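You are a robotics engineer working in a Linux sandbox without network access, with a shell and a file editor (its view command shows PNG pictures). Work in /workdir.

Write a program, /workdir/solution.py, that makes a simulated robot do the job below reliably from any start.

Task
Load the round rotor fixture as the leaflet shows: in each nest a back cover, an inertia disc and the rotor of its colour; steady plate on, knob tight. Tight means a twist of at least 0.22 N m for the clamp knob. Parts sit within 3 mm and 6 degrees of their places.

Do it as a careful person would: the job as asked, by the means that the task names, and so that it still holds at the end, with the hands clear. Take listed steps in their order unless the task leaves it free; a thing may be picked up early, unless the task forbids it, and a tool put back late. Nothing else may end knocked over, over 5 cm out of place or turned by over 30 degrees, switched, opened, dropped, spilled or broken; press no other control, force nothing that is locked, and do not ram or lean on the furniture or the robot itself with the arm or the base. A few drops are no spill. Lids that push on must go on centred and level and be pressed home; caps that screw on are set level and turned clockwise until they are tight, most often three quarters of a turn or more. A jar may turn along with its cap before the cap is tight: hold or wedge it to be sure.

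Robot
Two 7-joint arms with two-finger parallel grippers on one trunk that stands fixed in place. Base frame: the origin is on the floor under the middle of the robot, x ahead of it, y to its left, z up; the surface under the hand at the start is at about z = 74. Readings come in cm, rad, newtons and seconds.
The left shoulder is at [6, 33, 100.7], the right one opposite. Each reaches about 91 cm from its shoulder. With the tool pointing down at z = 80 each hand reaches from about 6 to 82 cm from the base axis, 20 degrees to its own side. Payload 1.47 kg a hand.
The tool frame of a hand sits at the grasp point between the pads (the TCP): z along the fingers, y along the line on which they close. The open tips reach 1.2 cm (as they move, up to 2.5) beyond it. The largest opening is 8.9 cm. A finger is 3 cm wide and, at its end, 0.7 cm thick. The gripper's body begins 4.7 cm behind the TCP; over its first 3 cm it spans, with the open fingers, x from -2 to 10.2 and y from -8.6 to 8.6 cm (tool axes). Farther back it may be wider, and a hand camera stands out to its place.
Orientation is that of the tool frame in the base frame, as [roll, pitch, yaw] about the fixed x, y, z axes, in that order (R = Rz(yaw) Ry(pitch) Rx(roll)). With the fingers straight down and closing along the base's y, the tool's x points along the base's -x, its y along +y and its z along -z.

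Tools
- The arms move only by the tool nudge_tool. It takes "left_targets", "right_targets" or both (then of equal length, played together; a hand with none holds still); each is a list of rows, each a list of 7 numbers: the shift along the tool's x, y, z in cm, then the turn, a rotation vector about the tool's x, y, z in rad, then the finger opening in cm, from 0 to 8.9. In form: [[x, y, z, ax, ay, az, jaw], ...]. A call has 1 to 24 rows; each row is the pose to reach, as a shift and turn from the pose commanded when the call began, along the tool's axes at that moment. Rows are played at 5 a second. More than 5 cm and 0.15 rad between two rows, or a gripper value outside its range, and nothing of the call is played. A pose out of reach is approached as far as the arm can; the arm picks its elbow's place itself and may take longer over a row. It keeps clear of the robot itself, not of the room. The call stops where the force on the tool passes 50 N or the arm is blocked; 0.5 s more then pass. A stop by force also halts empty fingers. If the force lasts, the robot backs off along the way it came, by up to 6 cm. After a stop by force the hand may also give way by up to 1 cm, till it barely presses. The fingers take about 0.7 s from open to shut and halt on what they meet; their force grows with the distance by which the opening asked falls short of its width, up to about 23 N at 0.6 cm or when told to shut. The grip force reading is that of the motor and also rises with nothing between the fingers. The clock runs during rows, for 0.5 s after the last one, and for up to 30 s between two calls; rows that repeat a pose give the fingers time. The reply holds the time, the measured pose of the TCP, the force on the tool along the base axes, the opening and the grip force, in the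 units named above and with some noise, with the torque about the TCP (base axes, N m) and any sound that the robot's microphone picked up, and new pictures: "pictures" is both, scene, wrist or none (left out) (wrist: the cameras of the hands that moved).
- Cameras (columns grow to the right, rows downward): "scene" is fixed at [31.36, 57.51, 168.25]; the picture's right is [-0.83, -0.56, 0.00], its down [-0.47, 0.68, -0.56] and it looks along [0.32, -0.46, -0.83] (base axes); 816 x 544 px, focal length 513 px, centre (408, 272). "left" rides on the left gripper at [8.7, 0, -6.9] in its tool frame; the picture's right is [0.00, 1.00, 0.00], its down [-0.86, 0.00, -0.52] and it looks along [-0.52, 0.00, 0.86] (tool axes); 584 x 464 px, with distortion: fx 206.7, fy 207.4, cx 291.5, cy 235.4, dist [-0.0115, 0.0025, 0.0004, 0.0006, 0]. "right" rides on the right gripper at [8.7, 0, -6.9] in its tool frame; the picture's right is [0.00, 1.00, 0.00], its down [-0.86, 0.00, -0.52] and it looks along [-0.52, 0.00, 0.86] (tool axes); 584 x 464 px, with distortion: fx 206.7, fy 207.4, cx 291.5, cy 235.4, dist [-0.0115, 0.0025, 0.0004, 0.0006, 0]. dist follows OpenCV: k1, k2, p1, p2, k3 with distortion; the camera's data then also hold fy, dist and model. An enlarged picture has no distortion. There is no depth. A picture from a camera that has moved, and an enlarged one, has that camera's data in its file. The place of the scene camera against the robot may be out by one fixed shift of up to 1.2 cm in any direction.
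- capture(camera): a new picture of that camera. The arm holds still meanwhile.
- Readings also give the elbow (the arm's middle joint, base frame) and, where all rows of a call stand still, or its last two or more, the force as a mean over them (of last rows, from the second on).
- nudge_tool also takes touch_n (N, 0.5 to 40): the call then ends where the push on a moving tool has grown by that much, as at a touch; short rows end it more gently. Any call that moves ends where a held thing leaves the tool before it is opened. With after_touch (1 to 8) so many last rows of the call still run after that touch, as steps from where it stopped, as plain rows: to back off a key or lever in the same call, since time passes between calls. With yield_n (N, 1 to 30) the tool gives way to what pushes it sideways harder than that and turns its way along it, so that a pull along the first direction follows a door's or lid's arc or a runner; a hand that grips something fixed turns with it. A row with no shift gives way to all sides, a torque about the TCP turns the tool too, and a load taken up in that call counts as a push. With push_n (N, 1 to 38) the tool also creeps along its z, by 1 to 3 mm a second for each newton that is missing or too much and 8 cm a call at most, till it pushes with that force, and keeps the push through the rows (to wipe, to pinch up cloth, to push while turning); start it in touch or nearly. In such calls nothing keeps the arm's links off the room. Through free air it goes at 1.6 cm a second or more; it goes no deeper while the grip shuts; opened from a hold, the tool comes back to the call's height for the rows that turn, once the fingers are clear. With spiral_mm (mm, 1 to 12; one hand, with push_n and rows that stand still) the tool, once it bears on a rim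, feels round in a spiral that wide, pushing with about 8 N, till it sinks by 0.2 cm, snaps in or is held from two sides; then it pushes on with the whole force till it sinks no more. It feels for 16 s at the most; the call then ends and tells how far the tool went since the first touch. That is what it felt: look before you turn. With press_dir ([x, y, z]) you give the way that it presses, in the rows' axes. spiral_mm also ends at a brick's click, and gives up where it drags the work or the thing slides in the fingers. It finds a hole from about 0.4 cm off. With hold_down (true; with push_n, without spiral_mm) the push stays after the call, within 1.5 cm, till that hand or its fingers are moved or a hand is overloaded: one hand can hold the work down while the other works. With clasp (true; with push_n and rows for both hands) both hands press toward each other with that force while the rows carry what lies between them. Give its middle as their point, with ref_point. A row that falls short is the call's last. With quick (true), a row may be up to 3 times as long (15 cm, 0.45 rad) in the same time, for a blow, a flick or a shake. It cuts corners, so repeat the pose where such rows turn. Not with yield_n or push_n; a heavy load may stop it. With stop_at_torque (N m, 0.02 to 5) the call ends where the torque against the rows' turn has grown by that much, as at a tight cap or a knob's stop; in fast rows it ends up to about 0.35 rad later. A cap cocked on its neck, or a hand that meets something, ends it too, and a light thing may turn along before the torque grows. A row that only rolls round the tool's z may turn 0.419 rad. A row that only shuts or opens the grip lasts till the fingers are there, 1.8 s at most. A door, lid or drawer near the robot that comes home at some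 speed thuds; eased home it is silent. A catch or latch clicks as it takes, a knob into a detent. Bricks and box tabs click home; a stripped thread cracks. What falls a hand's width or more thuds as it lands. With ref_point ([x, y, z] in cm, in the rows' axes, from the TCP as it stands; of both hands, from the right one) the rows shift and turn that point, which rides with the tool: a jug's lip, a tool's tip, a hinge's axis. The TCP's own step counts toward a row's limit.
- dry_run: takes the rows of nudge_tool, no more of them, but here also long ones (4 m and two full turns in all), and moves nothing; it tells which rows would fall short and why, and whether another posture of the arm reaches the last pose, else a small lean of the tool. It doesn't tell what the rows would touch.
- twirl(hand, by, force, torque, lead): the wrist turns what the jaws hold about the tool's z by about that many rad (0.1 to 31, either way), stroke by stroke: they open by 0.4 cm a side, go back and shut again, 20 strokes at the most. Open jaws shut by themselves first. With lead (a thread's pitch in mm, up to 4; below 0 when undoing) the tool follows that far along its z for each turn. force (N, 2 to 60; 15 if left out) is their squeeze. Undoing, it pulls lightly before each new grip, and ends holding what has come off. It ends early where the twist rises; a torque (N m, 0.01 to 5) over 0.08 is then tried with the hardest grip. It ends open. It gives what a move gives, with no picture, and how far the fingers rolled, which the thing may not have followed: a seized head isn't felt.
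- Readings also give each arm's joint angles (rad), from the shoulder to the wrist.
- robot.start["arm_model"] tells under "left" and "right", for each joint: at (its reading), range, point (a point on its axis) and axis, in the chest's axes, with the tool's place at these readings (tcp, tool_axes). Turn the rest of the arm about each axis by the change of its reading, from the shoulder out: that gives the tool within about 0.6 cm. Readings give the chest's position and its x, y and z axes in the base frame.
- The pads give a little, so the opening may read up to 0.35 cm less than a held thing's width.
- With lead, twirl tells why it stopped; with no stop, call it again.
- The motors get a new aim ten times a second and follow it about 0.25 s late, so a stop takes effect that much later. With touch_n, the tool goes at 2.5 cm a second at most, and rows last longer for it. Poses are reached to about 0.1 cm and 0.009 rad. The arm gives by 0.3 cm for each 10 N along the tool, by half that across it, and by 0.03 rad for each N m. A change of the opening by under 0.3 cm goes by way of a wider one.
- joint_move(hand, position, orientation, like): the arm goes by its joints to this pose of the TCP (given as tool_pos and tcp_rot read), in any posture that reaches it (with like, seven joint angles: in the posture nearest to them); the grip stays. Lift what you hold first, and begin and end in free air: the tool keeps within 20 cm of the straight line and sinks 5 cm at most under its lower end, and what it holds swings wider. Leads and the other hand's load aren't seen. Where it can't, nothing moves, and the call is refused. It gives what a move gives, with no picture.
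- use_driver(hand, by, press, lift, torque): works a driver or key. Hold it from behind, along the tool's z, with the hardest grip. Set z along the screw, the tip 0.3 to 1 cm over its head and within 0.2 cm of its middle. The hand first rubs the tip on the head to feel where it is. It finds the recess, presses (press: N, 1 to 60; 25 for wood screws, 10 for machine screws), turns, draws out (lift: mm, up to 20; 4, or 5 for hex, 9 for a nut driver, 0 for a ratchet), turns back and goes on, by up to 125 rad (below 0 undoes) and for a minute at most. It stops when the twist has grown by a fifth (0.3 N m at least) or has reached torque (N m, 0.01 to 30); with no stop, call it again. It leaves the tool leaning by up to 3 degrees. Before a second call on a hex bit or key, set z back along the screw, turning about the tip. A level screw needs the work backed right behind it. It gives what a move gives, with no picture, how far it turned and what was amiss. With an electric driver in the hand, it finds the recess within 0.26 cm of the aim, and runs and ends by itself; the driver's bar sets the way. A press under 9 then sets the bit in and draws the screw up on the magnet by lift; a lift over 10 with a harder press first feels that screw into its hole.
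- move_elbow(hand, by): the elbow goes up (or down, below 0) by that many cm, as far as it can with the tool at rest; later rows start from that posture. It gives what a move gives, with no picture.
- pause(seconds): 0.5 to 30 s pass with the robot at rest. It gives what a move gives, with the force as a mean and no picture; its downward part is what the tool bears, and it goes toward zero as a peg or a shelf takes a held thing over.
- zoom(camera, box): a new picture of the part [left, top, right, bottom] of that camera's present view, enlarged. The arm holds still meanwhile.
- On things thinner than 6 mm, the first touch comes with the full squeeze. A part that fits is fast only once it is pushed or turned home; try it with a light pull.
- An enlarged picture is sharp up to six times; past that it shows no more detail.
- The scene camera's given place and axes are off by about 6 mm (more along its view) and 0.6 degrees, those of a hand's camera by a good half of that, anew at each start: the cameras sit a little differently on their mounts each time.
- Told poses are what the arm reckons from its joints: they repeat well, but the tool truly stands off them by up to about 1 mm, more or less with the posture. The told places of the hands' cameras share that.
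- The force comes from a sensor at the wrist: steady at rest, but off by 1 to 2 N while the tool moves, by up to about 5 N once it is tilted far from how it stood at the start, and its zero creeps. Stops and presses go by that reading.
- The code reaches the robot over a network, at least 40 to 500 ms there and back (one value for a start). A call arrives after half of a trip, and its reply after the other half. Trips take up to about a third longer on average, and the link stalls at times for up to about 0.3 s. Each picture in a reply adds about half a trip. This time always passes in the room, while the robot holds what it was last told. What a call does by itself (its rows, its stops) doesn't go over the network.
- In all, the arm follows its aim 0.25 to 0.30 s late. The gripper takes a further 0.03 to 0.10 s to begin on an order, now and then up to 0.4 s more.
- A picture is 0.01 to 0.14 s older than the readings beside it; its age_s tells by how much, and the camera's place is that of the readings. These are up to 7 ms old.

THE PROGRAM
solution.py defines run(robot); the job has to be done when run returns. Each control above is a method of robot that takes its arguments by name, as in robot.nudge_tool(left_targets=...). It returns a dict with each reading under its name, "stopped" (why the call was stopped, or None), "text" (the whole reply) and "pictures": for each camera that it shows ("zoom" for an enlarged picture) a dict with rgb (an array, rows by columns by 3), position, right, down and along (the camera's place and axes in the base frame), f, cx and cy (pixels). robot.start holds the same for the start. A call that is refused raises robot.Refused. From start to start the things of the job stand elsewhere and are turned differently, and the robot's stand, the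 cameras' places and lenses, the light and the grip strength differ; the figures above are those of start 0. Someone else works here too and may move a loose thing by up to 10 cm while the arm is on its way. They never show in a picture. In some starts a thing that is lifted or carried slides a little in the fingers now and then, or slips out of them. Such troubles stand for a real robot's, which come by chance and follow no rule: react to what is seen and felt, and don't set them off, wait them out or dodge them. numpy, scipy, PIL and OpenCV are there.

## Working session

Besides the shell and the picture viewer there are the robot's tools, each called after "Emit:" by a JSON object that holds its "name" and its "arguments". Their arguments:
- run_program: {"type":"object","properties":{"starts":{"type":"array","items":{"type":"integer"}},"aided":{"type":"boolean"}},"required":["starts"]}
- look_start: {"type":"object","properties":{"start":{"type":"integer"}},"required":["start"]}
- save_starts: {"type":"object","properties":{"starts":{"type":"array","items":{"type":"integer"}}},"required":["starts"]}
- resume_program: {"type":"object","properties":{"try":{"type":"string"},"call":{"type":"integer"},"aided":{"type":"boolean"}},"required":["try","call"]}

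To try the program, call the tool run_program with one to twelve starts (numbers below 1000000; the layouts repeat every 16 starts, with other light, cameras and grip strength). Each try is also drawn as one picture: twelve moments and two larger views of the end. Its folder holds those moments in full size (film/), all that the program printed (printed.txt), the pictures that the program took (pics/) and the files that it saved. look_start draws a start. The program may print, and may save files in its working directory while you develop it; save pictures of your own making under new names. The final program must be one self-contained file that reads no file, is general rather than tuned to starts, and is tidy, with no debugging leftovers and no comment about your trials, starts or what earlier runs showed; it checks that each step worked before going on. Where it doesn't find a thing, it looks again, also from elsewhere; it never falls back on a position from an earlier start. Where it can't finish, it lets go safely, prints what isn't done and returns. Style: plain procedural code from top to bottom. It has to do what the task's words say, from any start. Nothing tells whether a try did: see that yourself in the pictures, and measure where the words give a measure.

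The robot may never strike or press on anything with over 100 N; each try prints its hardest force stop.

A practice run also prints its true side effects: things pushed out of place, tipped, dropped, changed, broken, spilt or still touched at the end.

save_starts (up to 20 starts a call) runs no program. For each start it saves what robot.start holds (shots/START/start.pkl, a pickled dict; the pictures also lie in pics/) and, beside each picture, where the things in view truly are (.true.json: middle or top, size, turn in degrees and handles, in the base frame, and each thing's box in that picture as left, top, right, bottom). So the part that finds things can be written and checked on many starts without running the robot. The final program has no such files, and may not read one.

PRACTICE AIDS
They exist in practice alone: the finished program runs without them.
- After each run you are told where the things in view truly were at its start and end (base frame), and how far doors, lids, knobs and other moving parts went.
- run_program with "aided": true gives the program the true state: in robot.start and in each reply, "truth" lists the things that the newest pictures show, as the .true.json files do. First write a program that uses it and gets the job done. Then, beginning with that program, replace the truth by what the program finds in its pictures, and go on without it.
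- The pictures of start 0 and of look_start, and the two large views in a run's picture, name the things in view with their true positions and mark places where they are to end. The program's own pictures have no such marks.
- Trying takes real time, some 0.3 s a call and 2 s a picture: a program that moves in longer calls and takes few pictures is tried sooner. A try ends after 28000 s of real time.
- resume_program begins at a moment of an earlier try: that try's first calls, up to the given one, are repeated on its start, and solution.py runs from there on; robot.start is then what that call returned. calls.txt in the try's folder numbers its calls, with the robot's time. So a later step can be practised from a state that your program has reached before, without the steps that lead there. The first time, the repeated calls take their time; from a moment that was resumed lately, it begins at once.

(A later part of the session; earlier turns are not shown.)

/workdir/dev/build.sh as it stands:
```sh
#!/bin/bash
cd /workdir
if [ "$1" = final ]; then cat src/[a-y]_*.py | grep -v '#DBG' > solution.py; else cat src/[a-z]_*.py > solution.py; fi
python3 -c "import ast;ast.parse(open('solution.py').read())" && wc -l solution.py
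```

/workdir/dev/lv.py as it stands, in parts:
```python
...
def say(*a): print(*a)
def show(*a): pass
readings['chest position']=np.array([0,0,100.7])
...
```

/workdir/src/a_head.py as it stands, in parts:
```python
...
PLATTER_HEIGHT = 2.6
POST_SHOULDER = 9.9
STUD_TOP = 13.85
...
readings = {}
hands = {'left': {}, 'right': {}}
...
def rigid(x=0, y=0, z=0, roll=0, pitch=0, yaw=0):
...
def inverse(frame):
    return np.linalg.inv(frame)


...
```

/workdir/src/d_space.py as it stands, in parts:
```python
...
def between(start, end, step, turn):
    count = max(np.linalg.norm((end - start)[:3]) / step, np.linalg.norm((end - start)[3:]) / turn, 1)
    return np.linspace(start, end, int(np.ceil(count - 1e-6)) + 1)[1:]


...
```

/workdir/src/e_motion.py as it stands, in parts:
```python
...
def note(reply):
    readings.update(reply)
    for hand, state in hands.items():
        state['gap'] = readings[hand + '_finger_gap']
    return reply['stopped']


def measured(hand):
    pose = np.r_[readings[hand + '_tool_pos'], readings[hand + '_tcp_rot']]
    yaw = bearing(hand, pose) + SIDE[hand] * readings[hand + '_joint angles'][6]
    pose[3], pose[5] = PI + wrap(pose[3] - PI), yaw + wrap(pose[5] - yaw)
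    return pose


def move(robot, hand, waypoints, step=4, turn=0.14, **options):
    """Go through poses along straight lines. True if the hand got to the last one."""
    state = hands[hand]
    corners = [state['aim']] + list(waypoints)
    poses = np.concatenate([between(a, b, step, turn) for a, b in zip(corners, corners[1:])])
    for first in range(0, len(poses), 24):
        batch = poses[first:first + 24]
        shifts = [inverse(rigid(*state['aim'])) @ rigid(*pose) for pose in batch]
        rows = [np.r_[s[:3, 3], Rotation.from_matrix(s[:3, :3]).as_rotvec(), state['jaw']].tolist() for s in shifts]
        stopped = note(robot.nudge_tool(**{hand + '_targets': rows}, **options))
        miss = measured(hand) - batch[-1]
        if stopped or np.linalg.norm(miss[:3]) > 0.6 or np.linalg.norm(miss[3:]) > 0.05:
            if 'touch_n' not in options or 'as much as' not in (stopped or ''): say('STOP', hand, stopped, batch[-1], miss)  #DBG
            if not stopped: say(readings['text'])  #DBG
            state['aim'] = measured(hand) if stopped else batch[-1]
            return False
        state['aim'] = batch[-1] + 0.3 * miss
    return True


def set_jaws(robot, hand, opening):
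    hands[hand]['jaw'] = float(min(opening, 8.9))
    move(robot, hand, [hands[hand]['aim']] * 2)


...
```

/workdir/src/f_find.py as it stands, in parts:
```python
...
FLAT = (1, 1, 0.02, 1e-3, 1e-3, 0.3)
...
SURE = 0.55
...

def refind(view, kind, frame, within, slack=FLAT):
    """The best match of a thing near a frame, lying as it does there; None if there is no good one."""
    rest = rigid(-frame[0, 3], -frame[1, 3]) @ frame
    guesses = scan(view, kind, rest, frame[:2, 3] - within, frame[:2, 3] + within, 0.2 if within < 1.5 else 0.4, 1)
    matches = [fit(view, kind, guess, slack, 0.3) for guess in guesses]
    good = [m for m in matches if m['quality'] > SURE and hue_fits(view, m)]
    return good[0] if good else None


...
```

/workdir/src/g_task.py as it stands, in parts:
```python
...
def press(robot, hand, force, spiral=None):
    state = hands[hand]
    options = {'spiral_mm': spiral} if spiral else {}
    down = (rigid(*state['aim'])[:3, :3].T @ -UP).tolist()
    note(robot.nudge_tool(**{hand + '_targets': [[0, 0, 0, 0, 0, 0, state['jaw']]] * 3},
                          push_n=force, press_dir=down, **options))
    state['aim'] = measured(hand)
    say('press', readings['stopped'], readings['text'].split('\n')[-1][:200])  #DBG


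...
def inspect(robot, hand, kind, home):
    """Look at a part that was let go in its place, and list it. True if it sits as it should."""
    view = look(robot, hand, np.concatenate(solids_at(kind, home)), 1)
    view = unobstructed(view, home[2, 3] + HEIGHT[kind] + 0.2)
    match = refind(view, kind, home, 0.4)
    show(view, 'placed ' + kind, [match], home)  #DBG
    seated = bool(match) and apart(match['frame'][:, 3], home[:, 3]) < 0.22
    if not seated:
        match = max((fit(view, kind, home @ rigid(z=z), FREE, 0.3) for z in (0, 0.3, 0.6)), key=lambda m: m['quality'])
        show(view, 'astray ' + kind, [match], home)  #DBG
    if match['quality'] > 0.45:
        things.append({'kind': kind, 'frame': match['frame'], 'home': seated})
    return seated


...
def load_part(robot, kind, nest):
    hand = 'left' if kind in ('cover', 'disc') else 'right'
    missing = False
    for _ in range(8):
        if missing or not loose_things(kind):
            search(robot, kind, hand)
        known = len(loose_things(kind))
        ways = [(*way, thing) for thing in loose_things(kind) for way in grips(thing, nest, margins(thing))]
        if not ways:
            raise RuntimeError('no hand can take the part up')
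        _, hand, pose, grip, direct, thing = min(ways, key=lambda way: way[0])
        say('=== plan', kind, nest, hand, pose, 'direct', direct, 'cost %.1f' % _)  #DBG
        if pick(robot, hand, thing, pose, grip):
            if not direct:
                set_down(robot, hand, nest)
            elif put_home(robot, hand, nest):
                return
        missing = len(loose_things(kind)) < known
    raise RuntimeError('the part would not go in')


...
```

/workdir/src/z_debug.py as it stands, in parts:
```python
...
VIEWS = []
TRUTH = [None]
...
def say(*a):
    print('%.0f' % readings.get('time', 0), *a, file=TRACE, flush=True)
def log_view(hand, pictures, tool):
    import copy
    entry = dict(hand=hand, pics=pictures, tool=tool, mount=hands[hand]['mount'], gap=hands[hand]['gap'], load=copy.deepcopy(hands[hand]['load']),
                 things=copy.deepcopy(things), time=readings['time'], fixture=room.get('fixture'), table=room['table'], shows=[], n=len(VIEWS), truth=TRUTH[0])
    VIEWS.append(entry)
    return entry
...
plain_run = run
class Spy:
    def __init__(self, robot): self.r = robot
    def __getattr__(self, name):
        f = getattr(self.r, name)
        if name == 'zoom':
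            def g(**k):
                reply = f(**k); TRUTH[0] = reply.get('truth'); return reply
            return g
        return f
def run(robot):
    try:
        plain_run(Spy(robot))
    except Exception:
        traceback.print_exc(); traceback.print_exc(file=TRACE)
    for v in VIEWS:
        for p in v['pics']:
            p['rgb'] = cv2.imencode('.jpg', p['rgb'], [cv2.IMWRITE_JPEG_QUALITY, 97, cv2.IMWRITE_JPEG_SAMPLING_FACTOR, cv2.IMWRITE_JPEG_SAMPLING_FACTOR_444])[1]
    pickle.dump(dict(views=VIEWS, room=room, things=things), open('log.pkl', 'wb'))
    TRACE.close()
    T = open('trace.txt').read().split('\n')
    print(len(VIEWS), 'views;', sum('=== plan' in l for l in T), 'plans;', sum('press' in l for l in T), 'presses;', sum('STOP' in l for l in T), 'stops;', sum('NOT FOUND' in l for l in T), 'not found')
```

```bash
cd /workdir; ls -l --time-style=full-iso runs/015_*/trace.txt runs/015_*/film.png; awk '$1>680' runs/015_start1/trace.txt | cut -c1-250 | head -60; for s in 2 3; do echo == $s; grep -v "seen \|^[0-9]* go \|press" runs/015_start$s/trace.txt | awk '/plan plate/{exit}{print}' | grep "plan\|STOP\|NOT\|lower\|set down\|held\|calib" | cut -c1-170; done
```

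```text
-rw-r--r-- 1 agent agent 1362649 1970-01-01 00:00:00.000000000 +0000 runs/015_start1/film.png
-rw-r--r-- 1 agent agent   32294 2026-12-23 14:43:42.632850013 +0000 runs/015_start1/trace.txt
-rw-r--r-- 1 agent agent 1436018 1970-01-01 00:00:00.000000000 +0000 runs/015_start2/film.png
-rw-r--r-- 1 agent agent   41374 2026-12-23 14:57:14.123851575 +0000 runs/015_start2/trace.txt
-rw-r--r-- 1 agent agent 1406087 1970-01-01 00:00:00.000000000 +0000 runs/015_start3/film.png
-rw-r--r-- 1 agent agent   34153 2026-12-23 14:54:56.571857752 +0000 runs/015_start3/trace.txt
681 press None chest axes: [[1.0, 0.0, 0.0002], [0.0, 1.0, 0.0001], [-0.0002, -0.0001, 1.0]]
681 lower plate 2 [0.    0.    0.211] [-2.4, -2.2, 7.2] 3.36
685 STOP left None [58.497 -4.44  93.91   3.138 -0.007 -1.034] [ 0.063  0.3   -0.69   0.     0.009 -0.01 ]
685 time: 684.6
left_tool_pos: [58.56, -4.14, 93.22]
left_tcp_rot: [3.138, 0.002, -1.044]
left_ft_force: [-0.8, 0.4, -0.4]
left_wrist_torque: [-0.06, -0.11, 0.02]
left_finger_gap: 4.47
left_finger_force: 0.1
left_joint angles: [0.447, 0.658, 0.255, 1.232, -0.159, 1.272, -0.346]
left_elbow: [25.21, 22.31, 120.81]
right_tool_pos: [34.1, -43.97, 106.18]
right_tcp_rot: [3.138, 0.002, 0.003]
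right_ft_force: [0.6, 0.4, 0.4]
right_wrist_torque: [-0.06, 0.08, 0.0]
right_finger_gap: 4.47
right_finger_force: 0.1
right_joint angles: [-0.578, -0.616, 0.152, 2.311, 0.084, 1.442, -0.466]
right_elbow: [-4.21, -25.39, 127.61]
left joints allow a turn about the tool's z of: [2.967, -3.665]
chest position: [-0.01, -0.0, 100.7]
chest axes: [[1.0, 0.0, 0.0], [0.0, 1.0, 0.0], [0.0, 0.0, 1.0]]
686   #47 placed plate NOT FOUND
686   #47 astray plate q 0.53 at [58.52 -4.42 86.76] off [-0.04 -0.02  0.27] [-0.002 -0.001 -0.008] ERR [-1.68 -0.02 -0.04]
686 === plan plate 0 right [58.524 -4.423 90.211  3.144  0.     1.041] direct True cost -0.0
687 go left [ 34.     44.    106.      3.142   0.      0.   ] via [ 58.  -4. 106.] [ 34.  44. 106.]
692 STOP left None [ 34.     44.    106.      3.142   0.      0.   ] [ 0.73   0.55  -0.27   0.004  0.006 -0.012]
692 time: 691.9
left_tool_pos: [34.73, 44.55, 105.73]
left_tcp_rot: [-3.138, 0.006, -0.012]
left_ft_force: [-0.6, 0.3, -0.4]
left_wrist_torque: [-0.05, -0.09, 0.02]
left_finger_gap: 4.47
left_finger_force: 0.1
left_joint angles: [-0.11, -0.592, -0.199, 2.302, -0.117, 1.426, -0.271]
left_elbow: [-6.09, 32.7, 127.91]
right_tool_pos: [34.1, -43.96, 106.18]
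right_tcp_rot: [3.138, 0.002, 0.003]
right_ft_force: [0.6, 0.3, 0.5]
right_wrist_torque: [-0.03, 0.08, 0.0]
right_finger_gap: 4.89
right_finger_force: 0.1
right_joint angles: [-0.576, -0.616, 0.152, 2.311, 0.084, 1.442, -0.466]
right_elbow: [-4.21, -25.39, 127.61]
left joints allow a turn about the tool's z of: [4.189, -4.887]
chest position: [-0.01, -0.0, 100.7]
chest axes: [[1.0, 0.0001, 0.0], [-0.0001, 1.0, 0.0], [0.0, 0.0, 1.0]]
693 STOP left None [ 34.     44.    110.      3.142   0.      0.   ] [ 0.86   0.57  -0.26   0.006  0.005 -0.014]
693 time: 693.0
left_tool_pos: [34.86, 44.57, 109.74]
left_tcp_rot: [-3.136, 0.005, -0.014]
left_ft_force: [-0.7, 0.4, -0.5]
left_wrist_torque: [-0.06, -0.11, 0.02]
left_finger_gap: 4.47
left_finger_force: 0.1
left_joint angles: [-0.105, -0.571, -0.19, 2.175, -0.108, 1.534, -0.274]
left_elbow: [-5.51, 32.8, 128.12]
right_tool_pos: [34.1, -43.97, 106.18]
right_tcp_rot: [3.138, 0.002, 0.003]
== 2
50 calibrated right 5 [ 8.678 -0.028 -6.556] [63.469 -4.434 76.579] -0.0011343322958662543 0.27976655464950206
76 calibrated left 5 [ 8.743 -0.315 -7.049] [63.472 -4.462 76.565] 0.002615477101200092 0.19178113877096012
76 === plan cover 0 right [57.567 15.15  76.793  3.142 -0.     0.217] direct True cost 5.0
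124   #11 held cover q 0.73 at [70.02 -4.41 78.32] off [-0.07  0.05 -0.06] [-0.002  0.003 -0.005] ERR [-0.08  0.09 -0.08]
129 lower cover 0 [ 0.023  0.047 -0.014] [-0.9, -0.5, 0.4] 5.68
132 === plan cover 1 left [61.172 41.877 76.792  3.142 -0.     0.35 ] direct True cost 2.0
152 STOP left stopped in row 10 (left hand): the held thing left the tool; the commanded pose is now the measured one [59.989  1.541 81.113  3.143  0.005  2.098] [ 0.791 
160 === plan cover 1 left [60.766 35.589 76.792  3.142 -0.    -1.151] direct True cost 2.7
196   #16 held cover q 0.75 at [60.17  1.3  78.38] off [-0.02 -0.03  0.07] [-0.001 -0.001 -0.002] ERR [-0.03  0.09 -0.02]
202 lower cover 0 [ 0.013  0.029 -0.021] [0.2, -0.4, 0.7] 5.72
205 === plan cover 2 left [62.507 27.012 76.792  3.142 -0.    -0.32 ] direct True cost 1.7
226   #19 held cover q 0.73 at [ 60.14 -10.12  78.37] off [-0.   -0.03  0.  ] [-0.001 -0.     0.   ] ERR [-0.05  0.08 -0.03]
231 lower cover 0 [ 0.02  -0.006 -0.054] [-0.2, -0.4, 0.5] 5.72
235 === plan disc 0 left [72.227 31.249 76.946  3.142  0.     0.015] direct False cost 18.4
258 set down disc [61.    12.    73.972] True
261 === plan disc 0 right [61.116 12.435 76.946  3.142 -0.     1.309] direct True cost 3.3
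283   #23 held disc q 0.87 at [70.09 -4.4  79.56] off [ 0.    0.05 -0.08] [-0.002  0.005 -0.   ] ERR [-0.01  0.11 -0.04]
288 lower disc 0 [ 0.011 -0.018  0.003] [-0.6, -0.8, 0.5] 4.16
292 === plan disc 1 left [68.904 13.362 76.946  3.142  0.    -0.185] direct True cost 0.7
315   #26 held disc q 0.95 at [60.18  1.21 79.57] off [-0.03 -0.02 -0.07] [0.    0.006 0.   ] ERR [-0.02  0.01 -0.03]
320 lower disc 0 [ 0.069 -0.012 -0.015] [-0.4, -0.1, 0.1] 4.2
324 === plan disc 2 left [77.087  7.088 77.108  3.142 -0.36   0.023] direct True cost 4.7
345   #29 held disc q 0.74 at [ 60.19 -10.16  79.05] off [-0.01 -0.03 -0.54] [-0.001  0.004 -0.   ] ERR [ 0.09  0.04 -0.05]
347   #30 held disc q 0.74 at [ 60.26 -10.22  79.59] off [ 0.   -0.    0.01] [-0.002  0.005 -0.   ] ERR [ 0.06 -0.02 -0.01]
352 lower disc 0 [ 0.005 -0.052  0.04 ] [0.0, -0.4, 0.3] 4.16
356 === plan yellow 0 right [ 71.5   -24.135  85.442   3.142  -0.18   -0.041] direct True cost 0.2
380   #33 held yellow q 0.98 at [70.05 -4.42 83.69] off [ 0.02  0.01 -0.06] [-0.004 -0.001  0.   ] ERR [0.01 0.1  0.04]
392 lower yellow 0 [0.067 0.032 0.051] [0.0, 0.0, -1.5] 1.2
397 === plan red 1 right [ 69.711 -35.991  85.42    3.142   0.      0.039] direct True cost -1.7
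418   #36 held red q 0.91 at [60.05  1.27 83.85] off [ 0.04 -0.02  0.01] [-0.007 -0.002  0.   ] ERR [-0.09  0.08 -0.  ]
431 lower red 0 [-0.017 -0.039 -0.025] [0.2, 0.0, -1.2] 1.16
435 === plan blue 2 right [ 70.657 -30.067  85.419   3.142  -0.      0.025] direct True cost -1.5
453   #39 held blue q 1.00 at [ 60.26 -10.11  83.75] off [ 0.08 -0.   -0.03] [-0.007 -0.007  0.   ] ERR [-0.01  0.11  0.  ]
465 lower blue 0 [ 0.067  0.04  -0.005] [0.1, -0.3, -1.4] 1.16
== 3
52 calibrated right 5 [ 8.69   0.191 -6.701] [58.449  0.487 76.636] -0.0007886055029497397 0.21741149472150384
80 calibrated left 5 [ 8.752 -0.019 -7.497] [58.462  0.556 76.591] 0.00014554614021098172 0.21133448286910075
80 === plan cover 0 left [49.731 32.234 76.835  3.142 -0.     0.032] direct True cost 0.5
125   #11 held cover q 0.71 at [65.13  0.58 78.28] off [ 0.06  0.01 -0.05] [-0.002  0.    -0.001] ERR [ 0.03 -0.02 -0.02]
131 lower cover 0 [ 0.049  0.006 -0.001] [-0.9, 0.4, -0.1] 5.68
135 === plan cover 1 left [43.635 18.786 76.836  3.142 -0.    -0.393] direct True cost 3.1
157 === plan cover 1 left [41.442 27.971 76.835  3.142  0.    -0.404] direct True cost 2.6
193   #16 held cover q 0.76 at [55.16  6.27 78.26] off [-0.04  0.   -0.01] [-0.001  0.001  0.001] ERR [-0.04  0.07 -0.04]
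199 lower cover 0 [0.027 0.031 0.008] [-0.7, 0.2, 0.3] 5.68
203 === plan cover 2 left [53.102 20.494 76.836  3.142  0.     0.31 ] direct True cost 1.7
224   #19 held cover q 0.73 at [55.17 -5.17 78.31] off [-0.02  0.   -0.02] [-0.002  0.    -0.001] ERR [-0.03  0.03  0.01]
230 lower cover 0 [0.032 0.007 0.005] [-0.7, 0.5, -0.2] 5.68
233 === plan disc 0 left [63.895 39.25  76.988  3.142  0.    -0.008] direct True cost -1.6
255   #22 held disc q 0.93 at [65.12  0.55 79.76] off [ 0.    0.01 -0.02] [0.001 0.005 0.   ] ERR [ 0.02  0.05 -0.04]
261 lower disc 0 [ 0.025 -0.017  0.004] [-0.5, 0.1, 0.0] 4.2
265 === plan disc 1 left [63.866 20.75  76.988  3.142  0.    -0.321] direct True cost 0.2
283   #25 held disc q 0.94 at [55.18  6.28 79.7 ] off [-0.01  0.   -0.03] [-0.     0.006 -0.   ] ERR [-0.02  0.08  0.  ]
288 lower disc 0 [ 0.055 -0.02   0.015] [-0.7, 0.0, 0.1] 4.2
292 === plan disc 2 left [42.451  5.444 76.988  3.142  0.    -0.461] direct True cost -0.0
312   #28 held disc q 0.91 at [55.2  -5.15 79.66] off [-0.01  0.   -0.04] [-0.     0.008 -0.   ] ERR [-0.   -0.05 -0.04]
317 lower disc 0 [0.037 0.036 0.009] [-0.7, 0.3, 0.1] 4.2
321 === plan yellow 0 right [ 68.447 -22.147  85.461   3.142   0.      0.262] direct True cost -0.1
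346   #31 held yellow q 0.98 at [65.11  0.59 83.9 ] off [0.07 0.03 0.06] [ 0.001 -0.002 -0.   ] ERR [ 0.02 -0.07  0.05]
360 lower yellow 0 [0.051 0.05  0.049] [0.5, -0.5, -0.7] 1.2
364 === plan red 1 right [ 70.042 -34.036  85.461   3.142  -0.     -0.026] direct True cost -1.6
385   #34 held red q 0.98 at [55.16  6.3  83.96] off [0.07 0.   0.08] [-0.001 -0.001  0.   ] ERR [-0.07 -0.02  0.11]
398 lower red 0 [0.057 0.055 0.085] [0.5, -0.8, -1.1] 1.2
402 === plan blue 2 right [ 69.221 -28.115  85.461   3.141  -0.     -0.051] direct True cost -1.4
422   #37 held blue q 0.91 at [55.22 -5.15 83.8 ] off [0.1  0.03 0.04] [ 0.001 -0.007 -0.   ] ERR [-0.05  0.02  0.05]
435 lower blue 0 [0.031 0.017 0.02 ] [0.3, -0.5, -1.0] 1.15
```

```bash
cd /workdir; sed -i 's/^POST_SHOULDER = 9.9/POST_SHOULDER = 10.2/' src/a_head.py; python3 - <<'EOF'
p='src/e_motion.py'; s=open(p).read()
old=s[s.index("def move("):s.index("def set_jaws")]
new='''def move(robot, hand, waypoints, step=4, turn=0.14, **options):
    """Go through poses along straight lines. True if the hand got to the last one."""
    state = hands[hand]
    corners = [state['aim']] + list(waypoints)
    poses = np.concatenate([between(a, b, step, turn) for a, b in zip(corners, corners[1:])])
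    for first in range(0, len(poses), 24):
        batch = poses[first:first + 24]
        shifts = [inverse(rigid(*state['aim'])) @ rigid(*pose) for pose in batch]
        rows = [np.r_[s[:3, 3], Rotation.from_matrix(s[:3, :3]).as_rotvec(), state['jaw']].tolist() for s in shifts]
        stopped = note(robot.nudge_tool(**{hand + '_targets': rows}, **options))
        miss = measured(hand) - batch[-1]
        astray = np.linalg.norm(miss[:3]) > 0.4 or np.linalg.norm(miss[3:]) > 0.04
        pushing = np.linalg.norm(readings[hand + '_ft_force']) > 6
        state['aim'] = batch[-1] + miss * (1 if stopped else 0 if pushing else 1 if astray else 0.3)
        if stopped or astray:
            if 'touch_n' not in options or 'as much as' not in (stopped or ''): say('STOP', hand, stopped, batch[-1], miss, readings[hand + '_ft_force'])  #DBG
            return False
    return True


'''
s=s.replace(old,new); open(p,'w').write(s)
p='src/g_task.py'; s=open(p).read()
s=s.replace("    say('press', readings['stopped'], readings['text'].split('\\n')[-1][:200])  #DBG","    say('press', (readings['stopped'] or 'no stop')[:70], readings[hand + '_ft_force'])  #DBG")
s=s.replace("        say('=== plan',","        checkpoint()  #DBG\n        say('=== plan',")
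open(p,'w').write(s)
p='src/z_debug.py'; s=open(p).read()
old=s[s.index("class Spy"):s.index("    except Exception")]
new='''CALLS = [0]
STATES = {}
def checkpoint():
    import copy
    STATES[CALLS[0]] = copy.deepcopy(dict(hands={h: {k: v for k, v in s.items() if k not in ('overview', 'lens')} for h, s in hands.items()}, things=things))
    say('checkpoint', CALLS[0])
class Spy:
    def __init__(self, robot): self.r = robot
    def __getattr__(self, name):
        f = getattr(self.r, name)
        if name in ('start', 'Refused'): return f
        def g(**k):
            CALLS[0] += 1
            reply = f(**k)
            if name == 'zoom': TRUTH[0] = reply.get('truth')
            return reply
        return g
def run(robot):
    try:
        plain_run(Spy(robot))
'''
s=s.replace(old,new)
s=s.replace("dict(views=VIEWS, room=room, things=things)","dict(views=VIEWS, room=room, things=things, states=STATES, lens={h: s.get('lens') for h, s in hands.items()})")
s=s.replace("""    for v in VIEWS:
        for p in v['pics']:
            p['rgb'] = cv2.imencode('.jpg', p['rgb'], [cv2.IMWRITE_JPEG_QUALITY, 97, cv2.IMWRITE_JPEG_SAMPLING_FACTOR, cv2.IMWRITE_JPEG_SAMPLING_FACTOR_444])[1]
""","")
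s=s.replace("entry = dict(hand=hand, pics=pictures,","pictures = [dict(p, rgb=cv2.imencode('.jpg', p['rgb'], [cv2.IMWRITE_JPEG_QUALITY, 97, cv2.IMWRITE_JPEG_SAMPLING_FACTOR, cv2.IMWRITE_JPEG_SAMPLING_FACTOR_444])[1]) for p in pictures]\n    entry = dict(hand=hand, pics=pictures,")
open(p,'w').write(s)
EOF
sed -i "s/^def show(\*a): pass/def show(*a): pass\ndef checkpoint(): pass/" dev/lv.py; dev/build.sh; python3 dev/lv.py 015_start1 29 30 38 47; du -sh runs/*; df -h /workdir | tail -1
```

```text
1210 solution.py
11M	runs/002_start0
9.7M	runs/003_start0
45M	runs/004_start0
16M	runs/005_start0
25M	runs/006_start0
43M	runs/007_start0
20M	runs/008_start0
6.3M	runs/009_start0
51M	runs/010_start0
38M	runs/010_start1
50M	runs/011_start0
38M	runs/011_start1
40M	runs/012_start18
37M	runs/012_start22
37M	runs/012_start23
37M	runs/012_start24
40M	runs/012_start26
49M	runs/012_start27
38M	runs/012_start29
40M	runs/012_start30
40M	runs/013_start0
40M	runs/014_start0
32M	runs/015_start1
46M	runs/015_start2
42M	runs/015_start3
/dev/vda        252G  2.3G   79G   3% /
```

View /tmp/a.png

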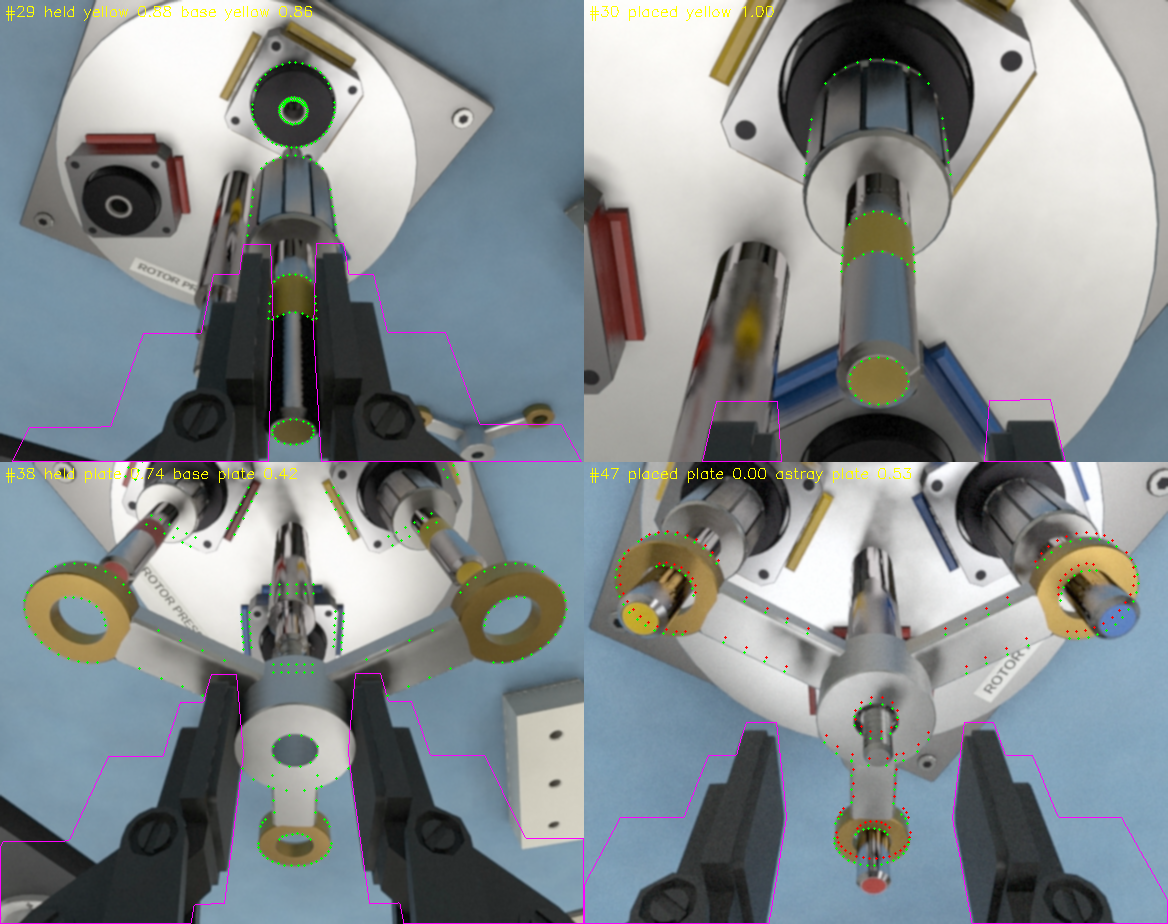

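```bash
cd /workdir; python3 - <<'EOF'
p='src/f_find.py'; s=open(p).read()
s=s.replace("def refind(view, kind, frame, within, slack=FLAT):","def refind(view, kind, frame, within, slack=FLAT, least=SURE):").replace("m['quality'] > SURE and hue_fits","m['quality'] > least and hue_fits")
open(p,'w').write(s)
p='src/g_task.py'; s=open(p).read()
s=s.replace("match = refind(view, kind, home, 0.4)","match = refind(view, kind, home, 0.4, least=0.4)")
open(p,'w').write(s)
EOF
dev/build.sh; (nohup bash -c 'for i in $(seq 400); do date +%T; free -m | sed -n 2p; ps -eo pid,rss,pcpu,time,cmd --sort=-rss | head -5 | cut -c1-150; sleep 30; done' > /tmp/mon.txt 2>&1 &)
```

```text
1210 solution.py
```

Emit:
{"name": "run_program", "arguments": {"starts": [4,5,6,7,8,9,10,11], "aided": true}}

```text
start 4: the program ran to its end; ended at 654 s after 323 calls; force stops 0; side effects: none; picture: runs/016_start4/film.png
truly, at the start (base frame, cm): small back cover middle [52.2, 18.3, 74.9], turned -62.0 degrees; small inertia disc middle [64.2, 17.7, 74.7], turned -61.0 degrees; red banded short rotor middle [70.2, -34.1, 80.8], turned -88.0 degrees; small back cover middle [68.3, 27.1, 74.9], turned -148.0 degrees; small inertia disc middle [71.9, 18.1, 74.7], turned -59.0 degrees; yellow banded short rotor middle [69.7, -22.1, 80.8], turned -88.0 degrees; small back cover middle [51.7, 43.1, 74.9], turned 128.0 degrees; small inertia disc middle [54.4, 32.9, 74.7], turned -17.0 degrees; blue banded short rotor middle [70.0, -28.1, 80.8], turned -88.0 degrees; steady plate middle [34.4, -25.7, 75.1], turned 127.0 degrees; clamp knob middle [54.2, -42.6, 75.2], turned 173.0 degrees
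truly, at the end (base frame, cm): small back cover middle [55.2, -5.2, 77.5], turned -120.0 degrees; small inertia disc middle [55.3, -5.3, 78.6], turned -137.0 degrees; red banded short rotor middle [55.3, 6.2, 83.2], turned -27.0 degrees; small back cover middle [55.2, 6.2, 77.5], turned -60.0 degrees; small inertia disc middle [55.3, 6.2, 78.6], turned 39.0 degrees; yellow banded short rotor middle [65.2, 0.5, 83.2], turned -61.0 degrees; small back cover middle [65.2, 0.5, 77.5], turned 90.0 degrees; small inertia disc middle [65.2, 0.5, 78.6], turned -42.0 degrees; blue banded short rotor middle [55.3, -5.2, 83.2], turned -54.0 degrees; steady plate middle [57.7, -0.9, 87.9], turned 150.0 degrees; clamp knob middle [102.6, 40.6, 75.8], turned -146.0 degrees
Stopped: the part was not found. Not done: clamp knob.
52 views; 11 plans; 0 presses; 0 stops; 1 not found

start 5: the program ran to its end; ended at 628 s after 341 calls; force stops 0; side effects: none; picture: runs/016_start5/film.png
truly, at the start (base frame, cm): small back cover middle [51.6, 20.1, 74.9], turned -84.0 degrees; small inertia disc middle [66.9, 19.2, 74.7], turned -170.0 degrees; red banded short rotor middle [68.9, -28.4, 80.8], turned -74.0 degrees; small back cover middle [52.1, 32.0, 74.9], turned -68.0 degrees; small inertia disc middle [72.9, 27.7, 74.7], turned -121.0 degrees; yellow banded short rotor middle [65.7, -16.8, 80.8], turned -74.0 degrees; small back cover middle [54.1, 45.3, 74.9], turned -9.0 degrees; small inertia disc middle [37.0, 35.4, 74.7], turned 134.0 degrees; blue banded short rotor middle [67.3, -22.6, 80.8], turned -74.0 degrees; steady plate middle [47.5, -28.9, 75.1], turned 29.0 degrees; clamp knob middle [55.6, -48.2, 75.2], turned 38.0 degrees
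truly, at the end (base frame, cm): small back cover middle [55.3, -5.2, 77.5], turned 150.0 degrees; small inertia disc middle [55.3, -5.1, 78.6], turned 127.0 degrees; red banded short rotor middle [55.3, 6.2, 83.2], turned -2.0 degrees; small back cover middle [55.3, 6.2, 77.5], turned 30.0 degrees; small inertia disc middle [65.2, 0.5, 78.6], turned -144.0 degrees; yellow banded short rotor middle [65.2, 0.5, 83.2], turned -60.0 degrees; small back cover middle [65.2, 0.5, 77.5], turned 0.0 degrees; small inertia disc middle [55.3, 6.2, 78.6], turned -140.0 degrees; blue banded short rotor middle [55.3, -5.2, 83.2], turned -55.0 degrees; steady plate middle [57.7, 1.9, 87.9], turned 29.0 degrees; clamp knob middle [59.8, 61.5, 75.0], turned -3.0 degrees
Stopped: the part was not found. Not done: clamp knob.
54 views; 12 plans; 1 presses; 1 stops; 1 not found

start 6: the program ran to its end; ended at 611 s after 340 calls; force stops 0; side effects: none; picture: runs/016_start6/film.png
truly, at the start (base frame, cm): small back cover middle [54.0, 13.2, 74.9], turned -92.0 degrees; small inertia disc middle [67.6, 14.6, 74.7], turned -59.0 degrees; red banded short rotor middle [73.7, -38.7, 80.8], turned -103.0 degrees; small back cover middle [54.8, 23.9, 74.9], turned 113.0 degrees; small inertia disc middle [66.5, 27.3, 74.7], turned -97.0 degrees; yellow banded short rotor middle [76.4, -27.0, 80.8], turned -103.0 degrees; small back cover middle [72.4, 38.4, 74.9], turned -176.0 degrees; small inertia disc middle [49.4, 39.2, 74.7], turned 154.0 degrees; blue banded short rotor middle [75.0, -32.8, 80.8], turned -103.0 degrees; steady plate middle [55.2, -24.8, 75.1], turned 106.0 degrees; clamp knob middle [56.1, -49.8, 75.2], turned -138.0 degrees
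truly, at the end (base frame, cm): small back cover middle [70.1, -4.5, 77.5], turned 180.0 degrees; small inertia disc middle [60.1, -10.1, 78.6], turned -117.0 degrees; red banded short rotor middle [60.2, 1.2, 83.2], turned -103.0 degrees; small back cover middle [60.2, -10.1, 77.5], turned -30.0 degrees; small inertia disc middle [60.2, 1.2, 78.6], turned -118.0 degrees; yellow banded short rotor middle [70.1, -4.5, 83.2], turned -73.0 degrees; small back cover middle [60.2, 1.2, 77.5], turned -60.0 degrees; small inertia disc middle [70.1, -4.5, 78.6], turned 108.0 degrees; blue banded short rotor middle [60.1, -10.1, 83.2], turned -75.0 degrees; steady plate middle [62.7, -5.9, 87.9], turned 149.0 degrees; clamp knob middle [32.0, 56.5, 75.4], turned 89.0 degrees
Stopped: the part was not found. Not done: clamp knob.
53 views; 12 plans; 1 presses; 0 stops; 1 not found

start 7: the program ran to its end; ended at 546 s after 280 calls; force stops 0; side effects: none; picture: runs/016_start7/film.png
truly, at the start (base frame, cm): small back cover middle [54.4, 9.2, 74.9], turned 22.0 degrees; small inertia disc middle [74.3, 12.3, 74.7], turned -162.0 degrees; red banded short rotor middle [67.2, -38.1, 80.8], turned -70.0 degrees; small back cover middle [63.9, 8.9, 74.9], turned -65.0 degrees; small inertia disc middle [66.1, 20.6, 74.7], turned -70.0 degrees; yellow banded short rotor middle [63.1, -26.8, 80.8], turned -70.0 degrees; small back cover middle [63.7, 30.6, 74.9], turned 16.0 degrees; small inertia disc middle [42.1, 28.3, 74.7], turned -139.0 degrees; blue banded short rotor middle [65.2, -32.4, 80.8], turned -70.0 degrees; steady plate middle [40.5, -31.5, 75.1], turned 54.0 degrees; clamp knob middle [69.8, -49.1, 75.2], turned 30.0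 degrees
truly, at the end (base frame, cm): small back cover middle [70.2, -9.4, 77.5], turned 0.0 degrees; small inertia disc middle [60.3, -15.1, 78.6], turned -136.0 degrees; red banded short rotor middle [60.2, -3.7, 83.2], turned -72.0 degrees; small back cover middle [60.3, -15.2, 77.5], turned -120.0 degrees; small inertia disc middle [60.2, -3.7, 78.6], turned 37.0 degrees; yellow banded short rotor middle [70.2, -9.5, 83.2], turned -52.0 degrees; small back cover middle [60.2, -3.7, 77.5], turned 120.0 degrees; small inertia disc middle [70.2, -9.4, 78.6], turned -140.0 degrees; blue banded short rotor middle [60.3, -15.2, 83.2], turned -52.0 degrees; steady plate middle [62.7, -10.9, 87.9], turned 151.0 degrees; clamp knob middle [76.5, -5.8, 75.6], turned -14.0 degrees
Stopped: no hand can take the part up. Not done: clamp knob.
47 views; 12 plans; 0 presses; 0 stops; 1 not found

start 8: the program ran to its end; ended at 630 s after 353 calls; force stops 0; side effects: none; picture: runs/016_start8/film.png
truly, at the start (base frame, cm): small back cover middle [51.7, 13.6, 74.9], turned -92.0 degrees; small inertia disc middle [45.7, -10.8, 74.7], turned 175.0 degrees; red banded short rotor middle [76.0, -35.3, 80.8], turned -70.0 degrees; small back cover middle [66.2, 13.9, 74.9], turned -130.0 degrees; small inertia disc middle [74.4, 25.3, 74.7], turned -119.0 degrees; yellow banded short rotor middle [71.9, -24.0, 80.8], turned -70.0 degrees; small back cover middle [59.4, 32.2, 74.9], turned -100.0 degrees; small inertia disc middle [77.2, 34.1, 74.7], turned 170.0 degrees; blue banded short rotor middle [74.0, -29.6, 80.8], turned -70.0 degrees; steady plate middle [44.9, -25.9, 75.1], turned 68.0 degrees; clamp knob middle [59.8, -20.6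, 75.2], turned -92.0 degrees
truly, at the end (base frame, cm): small back cover middle [70.2, -4.4, 77.5], turned 90.0 degrees; small inertia disc middle [70.2, -4.4, 78.6], turned 178.0 degrees; red banded short rotor middle [60.3, 1.2, 83.2], turned -57.0 degrees; small back cover middle [60.2, -10.3, 77.5], turned 150.0 degrees; small inertia disc middle [60.3, 1.2, 78.6], turned -28.0 degrees; yellow banded short rotor middle [70.2, -4.4, 83.2], turned -52.0 degrees; small back cover middle [60.2, 1.2, 77.5], turned 30.0 degrees; small inertia disc middle [60.3, -10.3, 78.6], turned 170.0 degrees; blue banded short rotor middle [60.3, -10.3, 83.2], turned -36.0 degrees; steady plate middle [62.7, -5.9, 87.9], turned 150.0 degrees; clamp knob middle [88.2, 45.7, 75.2], turned -126.0 degrees
Stopped: the part was not found. Not done: clamp knob.
56 views; 13 plans; 0 presses; 2 stops; 3 not found

start 9: the program ran to its end; ended at 548 s after 285 calls; force stops 0; side effects: none; picture: runs/016_start9/film.png
truly, at the start (base frame, cm): small back cover middle [67.6, 15.5, 74.9], turned -60.0 degrees; small inertia disc middle [69.1, 25.9, 74.7], turned -122.0 degrees; red banded short rotor middle [64.5, -33.4, 80.8], turned -80.0 degrees; small back cover middle [46.4, 22.0, 74.9], turned -81.0 degrees; small inertia disc middle [56.9, 12.2, 74.7], turned 106.0 degrees; yellow banded short rotor middle [62.3, -21.6, 80.8], turned -80.0 degrees; small back cover middle [59.2, 35.4, 74.9], turned 175.0 degrees; small inertia disc middle [34.3, 22.7, 74.7], turned -148.0 degrees; blue banded short rotor middle [63.4, -27.5, 80.8], turned -80.0 degrees; steady plate middle [42.4, -27.1, 75.1], turned 165.0 degrees; clamp knob middle [60.3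, -42.4, 75.2], turned 20.0 degrees
truly, at the end (base frame, cm): small back cover middle [55.2, -10.3, 77.5], turned -120.0 degrees; small inertia disc middle [65.2, -4.5, 78.6], turned -144.0 degrees; red banded short rotor middle [55.3, 1.2, 83.2], turned -20.0 degrees; small back cover middle [55.3, 1.2, 77.5], turned 120.0 degrees; small inertia disc middle [55.3, 1.2, 78.6], turned 145.0 degrees; yellow banded short rotor middle [65.1, -4.5, 83.2], turned -69.0 degrees; small back cover middle [65.1, -4.5, 77.5], turned 92.0 degrees; small inertia disc middle [55.3, -10.3, 78.6], turned 138.0 degrees; blue banded short rotor middle [55.2, -10.3, 83.2], turned -63.0 degrees; steady plate middle [60.1, -4.5, 87.9], turned -90.0 degrees; clamp knob middle [60.3, -42.4, 75.2], turned 20.0 degrees
Stopped: no hand can take the part up. Not done: clamp knob.
47 views; 13 plans; 2 presses; 2 stops; 1 not found

start 10: the program ran to its end; ended at 516 s after 276 calls; force stops 0; side effects: none; picture: runs/016_start10/film.png
truly, at the start (base frame, cm): small back cover middle [72.2, 31.1, 74.9], turned -103.0 degrees; small inertia disc middle [73.4, 20.1, 74.7], turned 107.0 degrees; red banded short rotor middle [60.0, -25.7, 80.8], turned -110.0 degrees; small back cover middle [51.8, 29.7, 74.9], turned -116.0 degrees; small inertia disc middle [60.6, 28.7, 74.7], turned -57.0 degrees; yellow banded short rotor middle [64.0, -14.4, 80.8], turned -110.0 degrees; small back cover middle [56.1, 50.6, 74.9], turned -150.0 degrees; small inertia disc middle [44.9, 51.5, 74.7], turned 15.0 degrees; blue banded short rotor middle [62.0, -20.0, 80.8], turned -110.0 degrees; steady plate middle [46.6, -7.8, 75.1], turned -3.0 degrees; clamp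 knob middle [46.5, -22.2, 75.2], turned -127.0 degrees
truly, at the end (base frame, cm): small back cover middle [55.2, 16.3, 77.5], turned 30.0 degrees; small inertia disc middle [55.3, 4.8, 78.6], turned 19.0 degrees; red banded short rotor middle [55.2, 16.3, 83.2], turned -93.0 degrees; small back cover middle [55.3, 4.8, 77.5], turned 150.0 degrees; small inertia disc middle [55.2, 16.2, 78.6], turned -86.0 degrees; yellow banded short rotor middle [65.2, 10.5, 83.2], turned -108.0 degrees; small back cover middle [65.1, 10.5, 77.5], turned -180.0 degrees; small inertia disc middle [65.2, 10.5, 78.6], turned 15.0 degrees; blue banded short rotor middle [55.2, 4.8, 83.2], turned -94.0 degrees; steady plate middle [57.6, 11.9, 87.9], turned 29.0 degrees; clamp knob middle [30.9, 71.2, 75.4], turned -157.0 degrees
Stopped: no hand can take the part up. Not done: clamp knob.
48 views; 11 plans; 1 presses; 0 stops; 1 not found

start 11: the program ran to its end; ended at 441 s after 261 calls; force stops 0; side effects: none; picture: runs/016_start11/film.png
truly, at the start (base frame, cm): small back cover middle [72.6, 22.5, 74.9], turned 7.0 degrees; small inertia disc middle [60.1, 21.1, 74.7], turned 178.0 degrees; red banded short rotor middle [61.1, -30.9, 80.8], turned -100.0 degrees; small back cover middle [50.5, 23.1, 74.9], turned -122.0 degrees; small inertia disc middle [64.9, 29.0, 74.7], turned -88.0 degrees; yellow banded short rotor middle [63.2, -19.1, 80.8], turned -100.0 degrees; small back cover middle [56.4, 38.2, 74.9], turned -78.0 degrees; small inertia disc middle [65.3, 40.2, 74.7], turned -44.0 degrees; blue banded short rotor middle [62.1, -25.0, 80.8], turned -100.0 degrees; steady plate middle [64.4, -45.1, 75.1], turned -158.0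 degrees; clamp knob middle [50.5, -18.3, 75.2], turned 7.0 degrees
truly, at the end (base frame, cm): small back cover middle [65.2, 0.6, 77.5], turned 0.0 degrees; small inertia disc middle [50.2, -0.9, 77.3], turned 92.0 degrees; red banded short rotor middle [61.1, -30.9, 80.8], turned -100.0 degrees; small back cover middle [55.3, 6.2, 77.5], turned 30.0 degrees; small inertia disc middle [55.3, 6.2, 78.6], turned -109.0 degrees; yellow banded short rotor middle [63.2, -19.1, 80.8], turned -100.0 degrees; small back cover middle [55.2, -5.2, 77.5], turned 150.0 degrees; small inertia disc middle [65.2, 0.5, 78.6], turned -75.0 degrees; blue banded short rotor middle [62.1, -25.0, 80.8], turned -100.0 degrees; steady plate middle [64.4, -45.1, 75.1], turned -158.0 degrees; clamp knob middle [50.5, -18.3, 75.2], turned 7.0 degrees
Stopped: the part was not found. Not done: disc in the blue nest, yellow rotor, red rotor, blue rotor, steady plate, clamp knob.
40 views; 9 plans; 0 presses; 3 stops; 1 not found
```

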